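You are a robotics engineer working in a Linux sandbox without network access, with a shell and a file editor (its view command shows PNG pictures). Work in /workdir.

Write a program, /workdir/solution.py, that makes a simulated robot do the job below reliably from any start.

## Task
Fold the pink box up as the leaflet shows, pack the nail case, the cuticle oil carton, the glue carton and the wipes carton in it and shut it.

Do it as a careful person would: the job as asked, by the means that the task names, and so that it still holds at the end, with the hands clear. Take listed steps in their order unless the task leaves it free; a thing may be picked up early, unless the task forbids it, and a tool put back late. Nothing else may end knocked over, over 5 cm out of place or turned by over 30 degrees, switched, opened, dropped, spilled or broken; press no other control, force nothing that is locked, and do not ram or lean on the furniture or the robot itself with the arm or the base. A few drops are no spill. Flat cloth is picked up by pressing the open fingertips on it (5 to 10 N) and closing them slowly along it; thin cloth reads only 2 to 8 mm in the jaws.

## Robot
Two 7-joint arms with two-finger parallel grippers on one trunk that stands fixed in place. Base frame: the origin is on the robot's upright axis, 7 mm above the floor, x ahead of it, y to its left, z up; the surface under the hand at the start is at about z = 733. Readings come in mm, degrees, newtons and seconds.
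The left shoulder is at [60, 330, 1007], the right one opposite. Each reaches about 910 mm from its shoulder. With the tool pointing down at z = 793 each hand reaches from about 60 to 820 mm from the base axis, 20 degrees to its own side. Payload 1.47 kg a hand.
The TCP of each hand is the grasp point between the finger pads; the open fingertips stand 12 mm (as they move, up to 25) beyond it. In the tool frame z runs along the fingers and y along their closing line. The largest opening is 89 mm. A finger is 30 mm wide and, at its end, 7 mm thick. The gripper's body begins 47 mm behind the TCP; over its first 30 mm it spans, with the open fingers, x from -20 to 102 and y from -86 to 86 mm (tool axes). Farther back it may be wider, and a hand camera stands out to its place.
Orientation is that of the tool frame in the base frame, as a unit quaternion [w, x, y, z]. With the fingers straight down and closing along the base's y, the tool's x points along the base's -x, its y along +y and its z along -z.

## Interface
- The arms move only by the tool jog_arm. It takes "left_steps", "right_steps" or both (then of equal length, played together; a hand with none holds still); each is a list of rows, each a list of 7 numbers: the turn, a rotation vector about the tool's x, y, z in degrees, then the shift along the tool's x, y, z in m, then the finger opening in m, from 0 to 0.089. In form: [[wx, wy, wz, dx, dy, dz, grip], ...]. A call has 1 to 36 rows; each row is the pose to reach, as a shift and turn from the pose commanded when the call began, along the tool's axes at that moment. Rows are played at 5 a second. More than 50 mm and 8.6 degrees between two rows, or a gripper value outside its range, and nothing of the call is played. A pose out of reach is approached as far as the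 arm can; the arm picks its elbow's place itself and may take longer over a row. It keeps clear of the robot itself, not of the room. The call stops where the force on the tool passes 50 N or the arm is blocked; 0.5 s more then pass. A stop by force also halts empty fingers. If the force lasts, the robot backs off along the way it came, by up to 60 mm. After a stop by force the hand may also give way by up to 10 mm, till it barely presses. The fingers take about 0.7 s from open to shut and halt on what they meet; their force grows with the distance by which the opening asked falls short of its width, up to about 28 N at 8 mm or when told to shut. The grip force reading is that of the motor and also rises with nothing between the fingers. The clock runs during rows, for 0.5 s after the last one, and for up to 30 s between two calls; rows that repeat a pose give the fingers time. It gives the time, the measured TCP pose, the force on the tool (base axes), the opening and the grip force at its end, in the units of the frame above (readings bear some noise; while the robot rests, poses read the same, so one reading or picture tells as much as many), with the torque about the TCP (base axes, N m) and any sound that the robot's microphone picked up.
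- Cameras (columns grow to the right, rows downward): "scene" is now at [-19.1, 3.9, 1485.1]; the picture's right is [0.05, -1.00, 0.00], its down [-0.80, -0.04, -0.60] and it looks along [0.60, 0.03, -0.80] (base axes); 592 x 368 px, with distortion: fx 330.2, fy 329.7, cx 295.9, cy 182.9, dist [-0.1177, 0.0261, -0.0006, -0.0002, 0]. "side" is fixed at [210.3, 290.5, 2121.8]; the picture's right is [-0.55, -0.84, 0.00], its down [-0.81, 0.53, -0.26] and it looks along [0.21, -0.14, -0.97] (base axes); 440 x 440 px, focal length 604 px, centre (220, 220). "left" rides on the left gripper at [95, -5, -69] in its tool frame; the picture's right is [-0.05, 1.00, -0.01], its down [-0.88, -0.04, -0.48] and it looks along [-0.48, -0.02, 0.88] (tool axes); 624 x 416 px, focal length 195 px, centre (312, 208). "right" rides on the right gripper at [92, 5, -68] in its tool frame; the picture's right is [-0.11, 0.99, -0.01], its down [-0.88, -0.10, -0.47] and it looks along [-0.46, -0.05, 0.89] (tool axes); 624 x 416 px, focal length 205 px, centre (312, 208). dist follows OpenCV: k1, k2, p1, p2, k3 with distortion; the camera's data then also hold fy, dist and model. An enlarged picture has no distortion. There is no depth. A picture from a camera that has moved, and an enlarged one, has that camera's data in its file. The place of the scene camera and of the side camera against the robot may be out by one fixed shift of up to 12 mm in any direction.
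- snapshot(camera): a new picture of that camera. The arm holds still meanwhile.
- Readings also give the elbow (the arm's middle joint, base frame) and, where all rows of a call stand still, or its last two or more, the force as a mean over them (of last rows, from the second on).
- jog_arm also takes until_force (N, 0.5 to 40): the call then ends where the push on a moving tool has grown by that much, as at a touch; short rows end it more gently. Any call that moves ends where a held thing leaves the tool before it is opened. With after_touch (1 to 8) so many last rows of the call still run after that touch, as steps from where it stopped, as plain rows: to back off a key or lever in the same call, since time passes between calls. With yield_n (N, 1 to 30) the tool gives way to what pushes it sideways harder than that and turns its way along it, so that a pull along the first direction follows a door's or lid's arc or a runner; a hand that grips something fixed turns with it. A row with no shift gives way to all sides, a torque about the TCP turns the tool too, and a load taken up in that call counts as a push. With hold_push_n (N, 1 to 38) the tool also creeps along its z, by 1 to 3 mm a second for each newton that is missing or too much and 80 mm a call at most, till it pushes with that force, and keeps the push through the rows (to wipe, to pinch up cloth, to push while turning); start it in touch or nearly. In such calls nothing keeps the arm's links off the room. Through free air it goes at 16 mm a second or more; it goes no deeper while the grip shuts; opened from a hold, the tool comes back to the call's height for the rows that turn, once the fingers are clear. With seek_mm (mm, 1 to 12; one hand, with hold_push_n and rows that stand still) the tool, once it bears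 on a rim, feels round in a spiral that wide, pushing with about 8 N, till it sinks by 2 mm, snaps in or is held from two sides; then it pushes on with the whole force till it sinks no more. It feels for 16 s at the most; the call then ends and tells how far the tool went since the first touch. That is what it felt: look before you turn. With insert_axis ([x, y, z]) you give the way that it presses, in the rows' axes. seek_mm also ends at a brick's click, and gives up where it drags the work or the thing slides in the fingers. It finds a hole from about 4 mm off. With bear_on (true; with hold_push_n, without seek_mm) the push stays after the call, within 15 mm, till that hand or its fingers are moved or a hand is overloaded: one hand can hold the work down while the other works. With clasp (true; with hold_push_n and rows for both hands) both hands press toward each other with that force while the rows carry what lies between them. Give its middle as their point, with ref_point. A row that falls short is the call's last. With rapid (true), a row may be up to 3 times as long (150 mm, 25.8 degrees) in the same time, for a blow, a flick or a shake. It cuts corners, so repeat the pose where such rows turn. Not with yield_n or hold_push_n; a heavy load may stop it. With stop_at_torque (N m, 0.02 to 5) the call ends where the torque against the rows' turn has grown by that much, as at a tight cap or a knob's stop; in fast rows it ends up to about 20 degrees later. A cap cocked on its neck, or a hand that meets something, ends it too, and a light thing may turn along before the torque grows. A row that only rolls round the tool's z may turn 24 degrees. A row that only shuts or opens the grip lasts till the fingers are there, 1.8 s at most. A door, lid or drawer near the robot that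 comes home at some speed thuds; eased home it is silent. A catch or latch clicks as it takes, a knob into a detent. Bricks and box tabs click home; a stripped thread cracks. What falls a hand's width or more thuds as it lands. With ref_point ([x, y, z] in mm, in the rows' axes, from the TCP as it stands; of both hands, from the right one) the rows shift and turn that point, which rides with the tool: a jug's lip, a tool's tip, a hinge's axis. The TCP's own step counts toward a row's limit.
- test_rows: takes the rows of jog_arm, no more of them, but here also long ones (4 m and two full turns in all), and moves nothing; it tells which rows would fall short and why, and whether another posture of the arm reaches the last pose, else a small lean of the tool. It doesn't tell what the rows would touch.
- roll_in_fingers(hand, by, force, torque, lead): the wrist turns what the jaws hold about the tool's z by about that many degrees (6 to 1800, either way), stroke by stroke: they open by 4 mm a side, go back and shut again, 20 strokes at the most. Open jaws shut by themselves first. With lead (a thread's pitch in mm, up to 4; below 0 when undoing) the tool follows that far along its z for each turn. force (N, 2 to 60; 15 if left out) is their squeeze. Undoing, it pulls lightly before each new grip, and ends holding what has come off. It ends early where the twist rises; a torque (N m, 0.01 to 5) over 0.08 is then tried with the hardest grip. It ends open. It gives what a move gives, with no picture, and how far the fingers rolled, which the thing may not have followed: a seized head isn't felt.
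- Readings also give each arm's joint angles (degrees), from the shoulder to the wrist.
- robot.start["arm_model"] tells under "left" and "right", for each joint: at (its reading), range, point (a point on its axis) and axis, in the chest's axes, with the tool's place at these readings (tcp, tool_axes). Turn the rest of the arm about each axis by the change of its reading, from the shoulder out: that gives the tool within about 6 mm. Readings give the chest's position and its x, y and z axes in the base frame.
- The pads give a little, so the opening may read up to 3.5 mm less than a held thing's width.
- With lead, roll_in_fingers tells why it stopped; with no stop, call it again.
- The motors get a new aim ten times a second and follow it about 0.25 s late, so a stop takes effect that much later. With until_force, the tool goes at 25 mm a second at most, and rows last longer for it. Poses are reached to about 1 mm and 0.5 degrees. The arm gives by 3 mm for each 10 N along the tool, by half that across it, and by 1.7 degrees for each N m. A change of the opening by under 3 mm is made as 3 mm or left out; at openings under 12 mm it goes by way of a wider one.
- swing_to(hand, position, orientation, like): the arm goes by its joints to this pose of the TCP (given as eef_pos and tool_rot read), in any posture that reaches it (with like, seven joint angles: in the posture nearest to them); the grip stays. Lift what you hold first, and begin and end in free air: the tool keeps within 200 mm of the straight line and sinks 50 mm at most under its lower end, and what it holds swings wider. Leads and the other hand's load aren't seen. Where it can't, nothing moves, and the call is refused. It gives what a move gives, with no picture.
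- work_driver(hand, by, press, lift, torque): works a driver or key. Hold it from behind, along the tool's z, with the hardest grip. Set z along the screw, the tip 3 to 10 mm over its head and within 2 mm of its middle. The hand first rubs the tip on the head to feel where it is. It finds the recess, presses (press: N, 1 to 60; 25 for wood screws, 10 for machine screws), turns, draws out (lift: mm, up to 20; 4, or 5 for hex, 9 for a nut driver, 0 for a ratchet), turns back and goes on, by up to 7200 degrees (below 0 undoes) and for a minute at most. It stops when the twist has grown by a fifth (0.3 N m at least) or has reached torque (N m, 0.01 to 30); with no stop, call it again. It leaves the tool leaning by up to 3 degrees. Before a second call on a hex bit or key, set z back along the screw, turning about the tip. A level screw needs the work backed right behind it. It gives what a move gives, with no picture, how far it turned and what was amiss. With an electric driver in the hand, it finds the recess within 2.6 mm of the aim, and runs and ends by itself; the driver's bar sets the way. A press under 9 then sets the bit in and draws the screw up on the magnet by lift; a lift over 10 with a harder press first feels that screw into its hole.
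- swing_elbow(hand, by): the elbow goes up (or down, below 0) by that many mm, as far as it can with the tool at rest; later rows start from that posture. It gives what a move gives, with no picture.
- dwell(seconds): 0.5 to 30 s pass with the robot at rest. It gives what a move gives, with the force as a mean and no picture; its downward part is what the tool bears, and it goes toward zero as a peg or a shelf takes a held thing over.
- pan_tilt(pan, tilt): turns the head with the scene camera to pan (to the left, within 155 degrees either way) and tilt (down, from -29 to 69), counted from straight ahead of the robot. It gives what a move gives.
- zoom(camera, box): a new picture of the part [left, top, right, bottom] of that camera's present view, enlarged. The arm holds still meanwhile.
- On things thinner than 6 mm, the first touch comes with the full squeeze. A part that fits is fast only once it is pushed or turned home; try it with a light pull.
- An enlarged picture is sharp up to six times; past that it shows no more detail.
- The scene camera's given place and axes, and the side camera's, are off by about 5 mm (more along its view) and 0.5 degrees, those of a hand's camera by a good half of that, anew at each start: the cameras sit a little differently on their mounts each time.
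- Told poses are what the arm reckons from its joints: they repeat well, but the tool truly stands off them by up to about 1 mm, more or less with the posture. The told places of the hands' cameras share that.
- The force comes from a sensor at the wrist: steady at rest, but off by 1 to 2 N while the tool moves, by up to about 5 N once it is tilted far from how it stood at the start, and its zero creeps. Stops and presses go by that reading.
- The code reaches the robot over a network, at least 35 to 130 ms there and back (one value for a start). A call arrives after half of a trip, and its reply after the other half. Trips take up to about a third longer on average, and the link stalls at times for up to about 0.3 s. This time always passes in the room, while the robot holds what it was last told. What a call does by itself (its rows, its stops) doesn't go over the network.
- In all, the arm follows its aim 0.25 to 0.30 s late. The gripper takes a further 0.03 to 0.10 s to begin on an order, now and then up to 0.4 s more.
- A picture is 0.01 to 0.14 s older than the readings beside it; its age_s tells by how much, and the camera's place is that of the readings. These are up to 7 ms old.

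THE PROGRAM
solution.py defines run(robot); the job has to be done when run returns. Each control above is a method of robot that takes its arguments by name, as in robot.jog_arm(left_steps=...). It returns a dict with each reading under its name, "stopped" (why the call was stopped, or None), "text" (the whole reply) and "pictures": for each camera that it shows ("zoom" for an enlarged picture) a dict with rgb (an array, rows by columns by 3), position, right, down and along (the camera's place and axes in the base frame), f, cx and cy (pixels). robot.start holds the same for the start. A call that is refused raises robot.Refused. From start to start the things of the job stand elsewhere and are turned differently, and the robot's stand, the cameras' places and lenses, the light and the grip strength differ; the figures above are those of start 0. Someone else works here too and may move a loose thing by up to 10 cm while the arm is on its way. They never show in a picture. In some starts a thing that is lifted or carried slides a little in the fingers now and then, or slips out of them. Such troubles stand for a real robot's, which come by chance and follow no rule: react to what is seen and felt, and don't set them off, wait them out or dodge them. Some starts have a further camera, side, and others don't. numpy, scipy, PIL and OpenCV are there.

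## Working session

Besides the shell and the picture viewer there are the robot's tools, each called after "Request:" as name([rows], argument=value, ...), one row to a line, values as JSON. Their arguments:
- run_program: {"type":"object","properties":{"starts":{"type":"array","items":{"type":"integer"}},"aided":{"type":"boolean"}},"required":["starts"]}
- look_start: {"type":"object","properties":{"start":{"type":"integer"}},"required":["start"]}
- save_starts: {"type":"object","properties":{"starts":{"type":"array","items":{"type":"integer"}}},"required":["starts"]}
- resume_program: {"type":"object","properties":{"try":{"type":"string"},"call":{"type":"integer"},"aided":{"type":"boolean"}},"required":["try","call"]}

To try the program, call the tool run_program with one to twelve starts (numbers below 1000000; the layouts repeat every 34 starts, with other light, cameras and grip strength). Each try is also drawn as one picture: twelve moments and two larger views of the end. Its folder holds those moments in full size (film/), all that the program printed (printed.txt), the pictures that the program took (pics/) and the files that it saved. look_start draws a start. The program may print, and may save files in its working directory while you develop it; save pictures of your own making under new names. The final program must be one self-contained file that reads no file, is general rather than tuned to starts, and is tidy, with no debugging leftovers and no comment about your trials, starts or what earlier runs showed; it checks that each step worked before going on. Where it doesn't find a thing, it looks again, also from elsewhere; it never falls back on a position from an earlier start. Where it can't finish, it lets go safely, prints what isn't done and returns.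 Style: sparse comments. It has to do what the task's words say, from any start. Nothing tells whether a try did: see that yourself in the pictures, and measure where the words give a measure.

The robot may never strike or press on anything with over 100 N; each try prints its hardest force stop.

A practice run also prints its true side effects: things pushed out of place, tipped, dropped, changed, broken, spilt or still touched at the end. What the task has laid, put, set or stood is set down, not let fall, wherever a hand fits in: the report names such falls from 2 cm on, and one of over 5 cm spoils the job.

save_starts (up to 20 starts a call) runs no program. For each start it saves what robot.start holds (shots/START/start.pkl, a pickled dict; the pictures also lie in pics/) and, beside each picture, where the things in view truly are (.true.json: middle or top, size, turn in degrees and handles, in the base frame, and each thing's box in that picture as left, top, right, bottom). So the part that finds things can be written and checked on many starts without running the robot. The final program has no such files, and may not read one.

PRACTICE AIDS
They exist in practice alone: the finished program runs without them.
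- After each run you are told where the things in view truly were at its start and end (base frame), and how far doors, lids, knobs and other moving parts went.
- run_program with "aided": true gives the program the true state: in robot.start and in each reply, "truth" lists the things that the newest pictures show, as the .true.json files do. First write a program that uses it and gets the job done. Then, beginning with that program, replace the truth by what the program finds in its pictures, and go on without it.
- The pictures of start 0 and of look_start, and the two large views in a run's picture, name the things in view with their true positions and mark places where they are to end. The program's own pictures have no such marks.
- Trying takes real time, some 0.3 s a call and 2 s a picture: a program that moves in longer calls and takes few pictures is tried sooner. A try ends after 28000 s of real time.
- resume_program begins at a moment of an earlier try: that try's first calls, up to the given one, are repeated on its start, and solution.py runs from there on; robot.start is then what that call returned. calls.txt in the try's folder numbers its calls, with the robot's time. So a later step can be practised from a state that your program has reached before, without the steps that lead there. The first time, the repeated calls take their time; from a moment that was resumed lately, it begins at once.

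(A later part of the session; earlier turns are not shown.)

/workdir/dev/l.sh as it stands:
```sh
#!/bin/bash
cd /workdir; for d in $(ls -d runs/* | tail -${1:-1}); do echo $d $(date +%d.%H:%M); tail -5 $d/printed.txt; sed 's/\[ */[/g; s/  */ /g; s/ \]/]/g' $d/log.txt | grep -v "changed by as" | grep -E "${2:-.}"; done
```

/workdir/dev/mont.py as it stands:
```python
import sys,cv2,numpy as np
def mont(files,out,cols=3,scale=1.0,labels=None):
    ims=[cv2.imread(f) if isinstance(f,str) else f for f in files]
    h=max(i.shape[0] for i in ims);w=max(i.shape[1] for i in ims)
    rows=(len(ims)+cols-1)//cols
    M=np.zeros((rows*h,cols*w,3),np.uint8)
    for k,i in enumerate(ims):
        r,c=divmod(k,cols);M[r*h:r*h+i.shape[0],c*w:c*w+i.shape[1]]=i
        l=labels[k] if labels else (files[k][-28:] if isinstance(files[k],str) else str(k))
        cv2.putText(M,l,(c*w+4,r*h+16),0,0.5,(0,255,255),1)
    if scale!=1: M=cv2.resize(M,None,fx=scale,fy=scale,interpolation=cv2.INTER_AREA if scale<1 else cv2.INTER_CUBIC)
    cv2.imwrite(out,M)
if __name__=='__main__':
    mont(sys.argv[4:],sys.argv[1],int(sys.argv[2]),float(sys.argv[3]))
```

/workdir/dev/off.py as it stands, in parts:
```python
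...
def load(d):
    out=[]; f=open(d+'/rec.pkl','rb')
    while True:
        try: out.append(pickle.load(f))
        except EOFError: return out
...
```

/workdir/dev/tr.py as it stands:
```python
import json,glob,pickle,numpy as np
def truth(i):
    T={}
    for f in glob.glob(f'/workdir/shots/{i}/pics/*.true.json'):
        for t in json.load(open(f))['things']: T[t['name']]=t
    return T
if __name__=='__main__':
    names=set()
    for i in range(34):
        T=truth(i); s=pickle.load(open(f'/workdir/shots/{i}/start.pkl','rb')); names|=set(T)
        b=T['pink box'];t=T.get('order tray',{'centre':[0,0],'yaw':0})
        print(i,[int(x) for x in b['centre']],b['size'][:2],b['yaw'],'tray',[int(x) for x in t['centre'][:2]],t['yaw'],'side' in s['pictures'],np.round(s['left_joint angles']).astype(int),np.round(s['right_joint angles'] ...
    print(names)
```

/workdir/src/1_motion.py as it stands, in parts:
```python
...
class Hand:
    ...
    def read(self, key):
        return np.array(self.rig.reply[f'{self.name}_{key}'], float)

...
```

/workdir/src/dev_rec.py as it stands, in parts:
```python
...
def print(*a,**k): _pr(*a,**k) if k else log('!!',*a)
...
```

```bash
cd /workdir && cat dev/f3.py; grep -n "def shut" -A70 dev/f2.py; cat dev/e8.py
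```

```text
def lidpose(c,Rb,t,s,phi,g,a,w,S=143,lam=12,dip=0):
    sn,cs=sc(t); d=A(0,cs,sn); n=A(0,-sn,cs); u=X*s
    P=A(0,91.5,1.5)+(48+S)*d+u*(82+a)+n*w
    sn,cs=sc(t+dip); d=A(0,cs,sn); n=A(0,-sn,cs)
    sn,cs=sc(phi); y=u*sn+n*cs; m=u*cs-n*sn
    sn,cs=sc(lam); z=-(d*cs+m*sn); m=m*cs-d*sn
    return c+Rb@(P+15*m+g/2*y-z*tip(g)),Rb@frame(z,s*m),g
def lidup(b):
    h='left'; c,Rb=true_box(b); W=lambda *p:c+Rb@A(*p)
    o=Rb@Y; L=260.5; w=Rb@X; H=W(15,91.5,0)
    R0=frame(-Z-0.045*o,w); e0=A(15,44.4*np.sign(R0[:,1]@o),tip(88.8)); C=np.zeros((3,3))
    def at(a,N,yaw,roll,lean=0,k=0,T=1):
        s,c=sc(a); r=o*c+Z*s; t=Z*c-o*s; R=rot(w,-lean)@rot(Z,-yaw)@rot(o,-roll)@R0
        return H+r*(L-1.5*min(1,(a/15)**2))-k*30*w-R@(e0-k*A(30,0,11))+C@(-N*r+min(T,T*a/16)*t),R
    p,R=at(0,0,3,0); p=p+o*6; b.mv(h,(p+Z*70,R,89)); land(b,h,p)
    H=H+Z*(b.pos(h)+b.R(h)@e0-H)[2]; C=comp(b,h)
    b.mv(h,at(0,7,3,0),step=3); b.state('edge',[h])
    b.mv(h,*[at(a,6,3,0) for a in(.2,.5,1,1.5,2.2,3,4,5)],*[at(5,6,3,r) for r in range(3,22,3)],at(5,6,0,21),step=20); b.state('walked',[h])
    b.mv(h,at(5,6,-3,21,0,1),*[at(5,6,-5,r,0,1) for r in(21,14,7,0)],step=20); b.state('unrolled',[h])
    b.mv(h,*[at(5+x*2,6-x*.6,-5+x*.5,0,x*5.5,1) for x in range(1,11)],step=20); b.state('ramp',[h])
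    P=lambda t,g,S,dip:lidpose(c,Rb,t,1,0,g,-97,-1.5,S,0,dip)
    b.mv(h,P(25,89,200,7),P(30,89,168,2),P(35,50,165,0),step=12); b.state('in',[h])
    b.mv(h,*[P(t,50,165,0) for t in range(40,96,5)]); b.state('up'); wait(b,(3,))
def wing(b,s,t=80,over=160):
    h='left'; c,Rb=true_box(b); P=lambda *a,**k:lidpose(c,Rb,t,s,*a,**k); st=lambda m:b.state(f'{m} g{b.last["left_opening"]}',[h])
    def on(th,r): sn,cs=sc(th); return A(r*cs+1.5*sn,r*sn-1.5*cs)
    r=10; b.mv(h,P(0,50,-60,-1.5,165,0),P(0,50,0,-1.5,160),P(0,30,r,-1.5,136),step=15); st('at wing')
    b.mv(h,P(0,15,r,-1.5,136),P(0,3,r,-1.5,136)[:2]+(0,),()); st('pinched')
    b.mv(h,*[P(-x,3,*on(x,r),136)[:2]+(0,) for x in range(7,99,7)]); st('turned')
    b.mv(h,*[P(-x,3,*on(x,r),136)[:2]+(0,) for x in range(91,48,-7)]); st('back'); k=on(49,r)
    b.mv(h,P(-49,14,*k,136),(),P(-42,22,*k,136),P(-35,30,*k,136),P(-28,38,*k,136),P(-21,44,*k,136),P(-14,50,*k,136)); st('opened')
    b.mv(h,P(-14,50,-4,-2.5,162),P(0,50,-10,-1.5,162),step=5); st('slid')
    b.mv(h,*[P(x,50,-8,-1.5) for x in range(7,50,7)],P(49,45,-8,-1.5),P(49,40,-8,-1.5)); st('round')
    def at(th):
        B=on(th,33); a=min(-8,B[0]); d=B-A(a,-1.5)
        return P(np.degrees(np.arctan2(*d)),np.hypot(*d),a,-1.5)
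    b.mv(h,*[at(x) for x in range(50,101,10)]); st('100')
    b.mv(h,*[at(x) for x in range(110,over+1,10)],()); st('over'); b.zoom_at('scene',b.S,b.pos(h),130); wait(b,(3,))
    b.mv(h,*[P(0,g,-30,-1.5) for g in(22,30,40,50)],P(0,50,-30,-1.5,165,0),step=12); st('open')
def flap(b,t0=80,t=35):
    h='left'; c,Rb=true_box(b); st=lambda m:b.state(f'{m} g{b.last["left_opening"]}')
    def P(t,f,g,r=14,w=-1.5):
        sn,cs=sc(f); p,R,_=lidpose(c,Rb,t,1,0,max(g,3),-97,r*sn+w*cs,173+r*cs-w*sn,0,f); return p,R,g
    b.mv(h,P(t0,0,50,-8),*[P(x,0,50,-8) for x in range(t0,t-1,-5)],P(t,0,30),P(t,0,15),P(t,0,0),(),step=20); st('pinched')
    b.mv(h,*[P(t,f,0) for f in range(7,106,7)]); st('turned'); b.zoom_at('scene',b.S,b.pos(h),130)
    b.mv(h,*[P(t,f,0) for f in range(98,55,-7)],P(t,56,25,w=-12),(),P(t,56,25,70,-12),step=15); st('off'); wait(b,(3,))
4:def shut(b,S,a0=6):
5-    c,Rb=true_box(b); W=lambda *p:c+Rb@A(*p); h='left'; U=X*-15
6-    def pose(a,s,lean,bw=90):
7-        R=Rb@rot(X,-lean)@frame(-Z,X); a1=min(a,bw)
8-        return W(*(lidpt(a1,a-a1,s,-1.5)+U))-R@A(0,-44.4,tip(88.8)),R,89
9-    def at(a):
10-        if a<=30: p,R,g=pose(a,173,60); return p+R[:,2]*14,R,g
11-        return pose(a,np.interp(a,[30,120,148],[159,153,128]),np.interp(a,[30,105],[60,2]))
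12-    def tuck(a,phi,f):
13-        w=88.8*sc(phi)[0]-1.5; se,we=173+40*sc(f)[1]+1.5,40*sc(f)[0]
14-        s=se-(w-we)*np.tan(np.radians(phi)) if w>we else 174.5+w/np.tan(np.radians(f))
15-        return pose(a,s-88.8*sc(phi)[1],180-a-phi,np.interp(a,[148,180],[86,88]))
16-    p,R,_=at(a0); b.mv(h,(p+Rb@Y*115+Z*130,R,89)); b.mv(h,(p+Rb@Y*115+Z*2,),(p+Z*2,),at(a0+3),step=15); b.state('touch'); a0+=3
17-    b.mv(h,*[at(x) for x in range(a0,148,4)]); b.state('pushed'); b.zoom_at('scene',S,W(0,-30,90),130)
18-    for q in[(148,28,50),(148,34,66),(148,38,82),(148,40,100),(150,33,102),(153,27,104),(157,21,108),(163,15,116),(167,15,116),(170,15,114)]:
19-        b.mv(h,tuck(*q),step=5,astep=3); b.state(f'tuck {q} {Rb.T@(b.fresh["pink box lid flap"]["pivot"]-c)}',[h])
20-        if np.linalg.norm(b.F(h))>15: return
21-    b.zoom_at('scene',S,W(0,-30,90),130)
22-    for q in[(173,7,88),(177,2,60),(181,-1,60)]:
23-        b.mv(h,pose(q[0],88,180-q[0]-q[1],88),step=5,astep=3); b.state(f'home {q}')
24-    b.mv(h,(b.cmd[h][0]+Z*10,),(b.cmd[h][0]+Z*100+Rb@Y*100,),step=10); b.state('off'); unhold(b,'right',60)
25-    for t in(1,5,10,20): wait(b,(t,)); log(ang(b,"lid"),ang(b,"back wall"),ang(b,'lid flap'))
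26-    b.zoom_at('scene',S,W(0,-30,90),130)
def run(robot):
    b=Bot(robot); b.S=b.snap('scene'); c,Rb=true_box(b); W=lambda *p:c+Rb@A(*p)
    wing(b,1); wing(b,-1); flap(b)
```

```bash
cd /workdir && dev/l.sh 2; ls runs/059_start9 runs/059_start9/film
```

```text
runs/059_start27 04.15:48
== survey #0 t0
== slide #25 t26 507 244 -152
 look#39 [0.3 0.3 -0.2] 0.4 moved 53 sup 0.80 cpu 0.5 
 look#50 [0.4 0.4 -0.2] 0.1 moved 48 sup 0.83 cpu 0.6 
 look#61 [-0.1 1.5 -0.2] -0.2 moved 19 sup 0.87 cpu 0.5 
 look#65 [-0.2 1.5 -0.2] -0.1 moved 0 sup 0.89 cpu 0.2 
 look#69 [-0.7 1. -0.2] -0.2 moved 4 sup 0.88 cpu 0.2 
== side[-1] #69 t86 533 178 0
!! Trouble: the card's edge was not felt
 look#96 [0.2 1.4 -0.2] -0.2 moved 18 sup 0.80 cpu 0.5 
 look#100 [-0. 1.5 -0.2] -0.2 moved 0 sup 0.82 cpu 0.2 
 look#121 [-0.7 0.1 -0.2] 0.1 moved 9 sup 0.77 cpu 0.6 LS=19/19
!! Trouble: it stands at 19 degrees
 look#129 [-0.5 0.8 -0.2] -0.1 moved 4 sup 0.85 cpu 0.2 
 look#141 [-0.7 0.6 -0.2] -0.3 moved 1 sup 0.89 cpu 0.2 LS=91/90 LBE=-27/-26 LFE=-26/-26
== side[1] #141 t199
 look#161 [-0.5 0.3 -0.1] -0.1 moved 4 sup 0.92 cpu 0.5 RS=20/20
!! Trouble: it stands at 20 degrees
 look#181 [-0.6 0.1 -0.1] 0.1 moved 1 sup 0.91 cpu 0.2 RS=94/93 RBE=-37/-37 RFE=-37/-37
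== ear[1, 1] #181 t278
 look#190 [0. 0.3 -0.1] 0.1 moved 1 sup 0.93 cpu 0.2 RBE=91/92
== ear[-1, 1] #190 t297
 look#199 [0.2 1. -0.1] 0.2 moved 1 sup 0.93 cpu 0.2 LBE=93/92
== ear[-1, -1] #199 t316
 look#204 [-0.3 1.3 -0.1] 0.0 moved 1 sup 0.92 cpu 0.2 
 look#215 [0. 1. -0.1] -0.1 moved 0 sup 0.84 cpu 0.2 RBE=88/92 LFE=92/92
== ear[1, -1] #215 t344
 look#224 [-0.8 0.6 -1.1] 0.4 moved 2 sup 0.85 cpu 0.2 RBE=84/92 RFE=91/92
== front_wall #224 t362
 look#230 [-1.1 0.5 -1.1] 0.4 moved 0 sup 0.87 cpu 0.2 RBE=92/92
!! Trouble: the card's edge was not felt
 look#264 [-0.2 0.5 -0.1] 0.4 moved 1 sup 0.87 cpu 0.2 FW=14/13 WT=7/14 IW=8/0
 look#270 [-0.3 0.2 -0.1] 0.4 moved 0 sup 0.86 cpu 0.4 FW=52/50 WT=31/47 IW=18/2
== roll_over #270 t430
 look#280 [-1.1 0.9 -0.1] 0.3 moved 1 sup 0.67 cpu 0.6 FW=90/90 WT=69/81 IW=91/98
!! The box is folded, packed and shut.
runs/059_start9 04.15:48
== survey #0 t0
== slide #25 t29 499 431 10
 look#38 [-0.1 0.1 -0.8] 0.4 moved 13 sup 0.71 cpu 0.6 
== side[-1] #38 t43 416 388 5
 look#63 [-0.2 0.4 0.2] 0.1 moved 6 sup 0.86 cpu 0.6 LS=21/20
!! Trouble: it stands at 21 degrees
 look#83 [0.5 -0.9 0.2] 0.1 moved 1 sup 0.88 cpu 0.2 LS=91/91 LBE=-27/-27 LFE=-28/-27
== side[1] #83 t133
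 look#101 [-0. -0.8 0.2] 0.0 moved 3 sup 0.92 cpu 0.6 RS=21/21
!! Trouble: it stands at 21 degrees
 look#121 [0.8 -0.5 0.3] 0.1 moved 0 sup 0.92 cpu 0.2 RS=93/93 RBE=-34/-34 RFE=-33/-34
== ear[1, 1] #121 t211
 look#130 [0. 0.1 0.3] 0.2 moved 1 sup 0.84 cpu 0.2 RS=90/90 RBE=91/92
== ear[-1, 1] #130 t229
 look#139 [0.2 -0.2 0.3] 0.1 moved 0 sup 0.87 cpu 0.2 LBE=91/92
== ear[-1, -1] #139 t248
 look#155 [-0.2 -0.2 -0.7] -0.2 moved 1 sup 0.81 cpu 0.2 RBE=90/92 LFE=92/93
== ear[1, -1] #155 t277
 look#164 [0.3 0.5 -0.7] 0.3 moved 2 sup 0.84 cpu 0.2 RFE=91/92
== front_wall #164 t296
!! Trouble: the finger slipped off the card's edge
 look#199 [-0.2 0.6 0.3] 0.5 moved 1 sup 0.85 cpu 0.2 FW=17/16 WT=5/9 IW=4/0
 look#205 [-0.2 0.6 0.3] 0.5 moved 0 sup 0.82 cpu 0.9 FW=41/41 WT=21/46 IW=13/1
== roll_over #205 t364
 stopped: stopped in row 16 (left hand): the force on the tool passed its limit at 50 N (the readings are from after the stop); the commanded pose is now the measured one
!! Trouble: stopped in row 16 (left hand): the force on the tool passed its limit at 50 N (the readings are from after the stop); the commanded pose is now the measured one
!! Not done: roll the inner wall over
runs/059_start9:
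calls.txt
film
film.png
log.txt
pics
printed.txt
rec.pkl
solution.py

runs/059_start9/film:
00_0s.png
01_16s.png
02_34s.png
03_55s.png
04_80s.png
05_110s.png
06_137s.png
07_178s.png
08_211s.png
09_264s.png
10_312s.png
11_378s.png
```

```bash
cd /workdir && cat > dev/calls.py <<'E'
import sys,pickle,glob,numpy as np
from scipy.spatial.transform import Rotation
d=sorted(glob.glob(f'/workdir/runs/{sys.argv[1]}*'))[0]; a,b=int(sys.argv[2]),int(sys.argv[3]); keys=sys.argv[4:] 
f=open(d+'/rec.pkl','rb'); T={}; i=-1
I=lambda v:' '.join('%.0f'%x for x in v)
while True:
    try: n,kw,r=pickle.load(f)
    except EOFError: break
    i+=1
    T.update({t['name']:t for t in r.get('truth',[])})
    if not a<=i<=b or n in('snapshot','zoom'): continue
    B=T['pink box']; R=Rotation.from_euler('z',B['yaw'],degrees=True).as_matrix(); c=np.array(B['centre'])-[0,0,1.5]
    o=' '.join((k[0].upper()+str(len(v))) if k.endswith('steps') else k[:4] for k,v in kw.items() if k not in('insert_axis',))
    s=f"{i} {n[:3]} {o} t{r['time_s']:.0f} box {c[0]:.1f} {c[1]:.1f} {c[2]:.1f} {B['yaw']:.1f}"
    for h in('left','right'): s+=f" |{h[0]} {I((np.array(r[h+'_eef_pos'])-c)@R)} g{r[h+'_opening']:.0f} F {I(np.array(r[h+'_wrist_force'])@R)}"
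    s+=' '+' '.join('%.0f'%T['pink box '+k]['now'] for k in keys)
    print(s,(r.get('stopped') or '')[:70])
E
python3 dev/calls.py 059_start9 38 63 'left side'; python3 dev/calls.py 059_start9 164 230 'front wall'
```

```text
39 jog L12 t49 box 417.0 388.0 733.5 5.0 |l -91 111 119 g88 F -0 -0 0 |r -2 -183 108 g0 F 1 0 0 0 
40 jog R7 t51 box 417.0 388.0 733.5 5.0 |l -90 111 119 g88 F -0 -0 0 |r 1 -35 55 g0 F 1 0 1 0 
44 jog R14 t55 box 417.0 388.0 732.5 5.0 |l -91 110 120 g88 F -0 -0 0 |r 1 -36 24 g0 F -0 -3 31 0 
45 jog R3 hold bear t57 box 417.0 388.0 732.5 5.0 |l -91 110 120 g88 F -0 -0 0 |r 1 -36 24 g0 F -2 -6 35 0 
46 jog L3 t59 box 417.0 388.0 732.5 5.0 |l -95 34 75 g88 F -0 0 0 |r 1 -36 24 g0 F -2 -6 34 0 
47 jog L5 t60 box 417.0 388.0 732.5 5.0 |l -95 34 20 g88 F -0 -0 0 |r 1 -36 24 g0 F -2 -5 34 0 
48 jog L3 t62 box 417.0 388.0 732.5 5.0 |l -95 34 15 g89 F -0 0 3 |r 1 -36 24 g0 F -2 -5 34 0 
49 jog L3 t63 box 417.0 388.0 732.5 5.0 |l -91 35 15 g89 F -7 2 6 |r 1 -35 24 g0 F -2 -5 34 0 
50 jog L3 t64 box 417.0 388.0 732.5 5.0 |l -90 35 15 g89 F -13 1 5 |r 1 -35 24 g0 F -1 -5 34 0 
51 jog L2 t65 box 420.0 388.0 732.5 5.0 |l -90 36 15 g89 F -13 2 3 |r 0 -36 24 g0 F 0 -6 35 0 
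52 jog L1 t66 box 420.0 388.0 732.5 5.0 |l -90 36 15 g89 F -17 2 5 |r 0 -36 24 g0 F 1 -5 35 0 
53 jog L22 t71 box 423.0 388.0 732.5 4.0 |l -74 36 51 g89 F -11 1 5 |r 0 -35 24 g0 F 3 -4 34 48 
54 jog L9 t73 box 423.0 388.0 732.5 4.0 |l -98 34 20 g88 F 0 0 0 |r 0 -35 24 g0 F 3 -3 33 20 
55 jog L29 t80 box 423.0 388.0 732.5 4.0 |l -14 35 36 g88 F -1 0 -0 |r 0 -35 24 g0 F 3 -3 33 20 
56 jog L2 t81 box 423.0 388.0 732.5 4.0 |l -15 35 37 g88 F -0 0 0 |r 0 -35 24 g0 F 3 -3 34 20 
57 jog L2 t82 box 423.0 388.0 732.5 4.0 |l -15 35 37 g88 F -0 0 0 |r 0 -35 24 g0 F 3 -3 34 20 
58 jog L2 t83 box 423.0 388.0 732.5 4.0 |l -15 35 37 g88 F -0 0 0 |r 0 -35 24 g0 F 3 -3 34 20 
59 dwe seco t90 box 423.0 388.0 732.5 4.0 |l -15 35 37 g88 F -0 0 0 |r 0 -35 24 g0 F 3 -3 34 20 
60 jog L13 t94 box 423.0 388.0 732.5 4.0 |l -45 36 137 g88 F -0 0 -0 |r 0 -35 24 g0 F 3 -2 33 20 
165 jog R4 t298 box 419.0 392.0 733.5 5.0 |l 96 -127 110 g55 F -0 -0 -0 |r 2 -189 34 g0 F 1 1 1 -1 
166 jog R7 t300 box 419.0 392.0 733.5 5.0 |l 96 -127 110 g55 F -1 1 -1 |r 16 -189 110 g0 F 0 -0 0 -1 
167 jog L15 t303 box 419.0 392.0 733.5 5.0 |l -1 51 56 g0 F -0 -0 -0 |r 15 -189 109 g0 F 0 1 1 -1 
171 jog L11 t306 box 419.0 392.0 732.5 5.0 |l -1 52 26 g0 F -1 1 29 |r 15 -189 111 g0 F 0 1 1 0 
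172 jog L3 hold bear t308 box 419.0 392.0 732.5 5.0 |l -1 52 26 g0 F -3 1 35 |r 15 -189 111 g0 F 0 1 1 0 
173 jog R5 t309 box 419.0 392.0 732.5 5.0 |l -1 52 26 g0 F -2 1 33 |r -2 -152 76 g89 F 0 1 1 0 
174 jog R5 t311 box 419.0 392.0 732.5 5.0 |l -1 52 26 g0 F -2 1 33 |r -3 -150 20 g89 F 0 0 0 0 
175 jog R3 t312 box 419.0 392.0 732.5 5.0 |l -1 52 26 g0 F -2 1 32 |r -2 -150 17 g89 F -0 -0 4 0 
176 jog R3 t314 box 419.0 392.0 732.5 5.0 |l -1 52 26 g0 F -2 1 32 |r -1 -149 16 g89 F -3 -12 7 0 
177 jog R19 t318 box 419.0 392.0 732.5 5.0 |l -1 52 26 g0 F -2 1 33 |r 1 -143 30 g89 F -0 1 0 0 
178 jog L5 t320 box 419.0 392.0 733.5 5.0 |l 1 52 36 g0 F -0 0 -0 |r 1 -142 29 g89 F -0 1 0 0 
179 jog L6 t322 box 419.0 392.0 733.5 5.0 |l -0 66 140 g0 F -0 -0 -0 |r 1 -142 29 g89 F -0 0 0 0 
180 jog R7 t324 box 419.0 392.0 733.5 5.0 |l 0 66 139 g0 F -0 -0 -0 |r -11 -144 139 g89 F -0 0 -1 0 
181 jog R3 t325 box 419.0 392.0 733.5 5.0 |l 0 66 139 g0 F -0 0 -0 |r 16 -189 109 g89 F 0 0 0 0 
182 jog L4 t326 box 419.0 392.0 733.5 5.0 |l -0 51 56 g0 F -0 0 0 |r 16 -189 109 g89 F -0 0 0 0 
186 jog L11 t330 box 419.0 392.0 732.5 5.0 |l -0 52 26 g0 F -1 2 29 |r 15 -189 110 g89 F -0 1 0 0 
187 jog L3 hold bear t331 box 419.0 392.0 732.5 5.0 |l -0 52 26 g0 F -2 1 33 |r 15 -189 110 g89 F 0 0 0 0 
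188 jog R5 t332 box 419.0 392.0 732.5 5.0 |l -0 52 26 g0 F -2 1 33 |r -1 -154 75 g89 F 0 1 1 0 
189 jog R5 t334 box 419.0 392.0 732.5 5.0 |l -0 52 26 g0 F -2 1 32 |r -1 -154 19 g89 F -0 0 1 0 
190 jog R3 t335 box 419.0 392.0 732.5 5.0 |l -0 52 26 g0 F -2 1 32 |r -1 -154 15 g89 F 1 1 2 0 
191 jog R1 t336 box 419.0 392.0 732.5 5.0 |l -0 52 26 g0 F -2 1 32 |r -1 -154 15 g89 F 1 1 3 0 
192 jog R3 t338 box 419.0 392.0 732.5 5.0 |l -0 52 26 g0 F -2 1 32 |r -0 -149 14 g89 F -1 -3 5 0 
193 jog R2 t338 box 419.0 392.0 732.5 5.0 |l -0 52 26 g0 F -2 1 32 |r -0 -149 14 g89 F -2 -7 5 0 
194 jog R19 t343 box 420.0 393.0 732.5 5.0 |l -1 51 26 g0 F -2 2 32 |r 2 -148 25 g89 F -3 -8 1 4 
195 jog R17 t347 box 420.0 393.0 732.5 5.0 |l -1 51 26 g0 F -2 2 32 |r 1 -97 92 g89 F -0 -3 2 41 
196 jog R6 t350 box 420.0 393.0 732.5 5.0 |l -1 51 26 g0 F -2 2 32 |r 2 -160 106 g89 F -0 1 1 16 
200 jog R34 t358 box 420.0 393.0 732.5 5.0 |l -1 51 26 g0 F -1 2 31 |r -3 -58 76 g0 F 0 0 4 91 
201 dwe seco t361 box 420.0 393.0 732.5 5.0 |l -1 51 26 g0 F -2 2 32 |r -3 -58 75 g0 F 0 1 4 91 
202 jog R10 t364 box 420.0 393.0 732.5 5.0 |l -1 51 26 g0 F -2 2 32 |r -0 -173 120 g0 F 0 1 0 41 
206 jog R3 t366 box 420.0 393.0 732.5 5.0 |l -1 51 26 g0 F -2 2 32 |r 1 -120 136 g89 F 1 0 0 41 
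207 jog R34 t370 box 420.0 406.0 732.5 5.0 |l 0 39 28 g0 F 0 -0 5 |r 1 -87 79 g56 F -1 -2 7 86 stopped in row 16 (left hand): the force on the tool passed its limit 
208 jog L5 t372 box 420.0 408.0 733.5 5.0 |l 5 43 50 g0 F -0 0 -0 |r 1 -88 78 g56 F 0 -1 7 85 
209 jog L6 t374 box 421.0 409.0 732.5 5.0 |l 3 56 141 g0 F 0 0 -0 |r 1 -89 78 g56 F 1 -1 6 82 
210 jog R1 t376 box 418.0 432.0 733.5 5.0 |l 4 33 139 g0 F -0 0 -0 |r 2 -113 78 g67 F 1 1 1 51 
211 jog R5 t378 box 418.0 432.0 733.5 5.0 |l 4 33 139 g0 F -0 0 -0 |r 0 -136 135 g67 F 1 1 1 51 
```

```bash
cd /workdir && ls runs/059_start9/pics | tail -12; python3 dev/mont.py v/a.png 2 1 $(ls runs/059_start9/pics/*.png | tail -4) runs/059_start9/film/1[01]*; python3 - <<'E'
exec(open('/workdir/dev/off.py').read())
rec=load('/workdir/runs/059_start9')
for i in (202,206,207):
    n,kw,r=rec[i]; print(i,{k:r[k] for k in r if 'joint' in k or 'elbow' in k or 'eef' in k}); 
print(rec[207][2]['text'])
print(np.array(rec[207][1]['right_steps'])[10:18]*[1,1,1,1e3,1e3,1e3,1e3])
print(rec[207][2].keys(), rec[207][2]['pictures'].keys())
E
```

```text
231_zoom.json
231_zoom.png
232_left.json
232_left.png
233_right.json
233_right.png
237_zoom.json
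237_zoom.png
238_left.json
238_left.png
239_right.json
239_right.png
202 {'left_eef_pos': [414.6, 443.9, 758.7], 'left_joint angles': [-46.4, 13.9, 18.8, 141.0, 29.4, 38.7, -47.7], 'left_elbow': [153.8, 403.9, 1280.1], 'right_eef_pos': [435.0, 220.4, 852.0], 'right_joint angles': [32.7, 40.0, 26.3, 88.0, -8.9, 44.0, 52.0], 'right_elbow': [236.1, -188.9, 1200.8], "right joints allow a turn about the tool's z of": [140.0, -250.0]}
206 {'left_eef_pos': [414.6, 443.9, 758.7], 'left_joint angles': [-46.4, 13.9, 18.8, 141.0, 29.4, 38.7, -47.7], 'left_elbow': [153.8, 403.9, 1280.1], 'right_eef_pos': [431.5, 273.3, 868.2], 'right_joint angles': [24.5, 44.2, 37.2, 92.7, 0.3, 24.3, 41.7], 'right_elbow': [260.1, -204.1, 1187.8], "right joints allow a turn about the tool's z of": [160.0, -250.0]}
207 {'left_eef_pos': [417.0, 445.0, 760.5], 'left_joint angles': [-46.2, 13.7, 18.7, 140.7, 29.1, 39.0, -47.4], 'left_elbow': [154.1, 403.1, 1280.1], 'right_eef_pos': [428.5, 319.1, 811.1], 'right_joint angles': [31.2, 55.8, 34.6, 83.8, 1.2, 18.5, 39.1], 'right_elbow': [271.9, -166.2, 1135.9], "right joints allow a turn about the tool's z of": [170.0, -250.0]}
time_s: 370.2
left_eef_pos: [417.0, 445.0, 760.5]
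left_tool_rot: [0.207, 0.977, 0.043, 0.014]
left_wrist_force: [0.4, -0.4, 4.7]
left_ft_torque: [0.04, -0.03, 0.02]
left_opening: 0.0
left_gripper_force: 0.0
left_joint angles: [-46.2, 13.7, 18.7, 140.7, 29.1, 39.0, -47.4]
left_elbow: [154.1, 403.1, 1280.1]
right_eef_pos: [428.5, 319.1, 811.1]
right_tool_rot: [-0.33, 0.943, 0.044, -0.014]
right_wrist_force: [-0.4, -2.1, 7.3]
right_ft_torque: [-0.38, 0.22, 0.12]
right_opening: 56.0
right_gripper_force: 6.9
right_joint angles: [31.2, 55.8, 34.6, 83.8, 1.2, 18.5, 39.1]
right_elbow: [271.9, -166.2, 1135.9]
right joints allow a turn about the tool's z of: [170.0, -250.0]
chest position: [0.1, -0.3, 1007.1]
chest axes: [[1.0, -0.0001, 0.0001], [0.0001, 1.0, 0.0002], [-0.0001, -0.0002, 1.0]]
head pan, tilt: [35.6, 50.8]
stops so far: 1, the hardest at 50 N
stopped in row 16 (left hand): the force on the tool passed its limit at 50 N (the readings are from after the stop); the commanded pose is now the measured one
[[  0.    0.    0.   -0.3  -2.6  81.3  88.8]
 [  0.    0.    0.   -0.5 -12.2  83.8  88.8]
 [  0.    0.    0.   -0.5 -12.2  83.8  88.8]
 [  5.7   0.    0.   -0.5  -3.8  78.2  53.5]
 [ 11.4  -0.    0.   -0.5   4.6  72.6  53.5]
 [ 17.    0.    0.   -0.5  13.1  67.   53.5]
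 [ 17.    0.    0.   -0.5  13.1  67.   53.5]
 [ 12.4  -0.   -0.   -0.5  11.1  68.6  52.8]]
dict_keys(['stopped', 'text', 'time_s', 'left_eef_pos', 'left_tool_rot', 'left_wrist_force', 'left_ft_torque', 'left_opening', 'left_gripper_force', 'left_joint angles', 'left_elbow', 'right_eef_pos', 'right_tool_rot', 'right_wrist_force', 'right_ft_torque', 'right_opening', 'right_gripper_force', 'right_joint angles', 'right_elbow', "right joints allow a turn about the tool's z of", 'chest position', 'chest axes', 'head pan, tilt', 'stops so far', 'stopped in row 16 (left hand)', 'truth', 'pictures']) dict_keys([])
```

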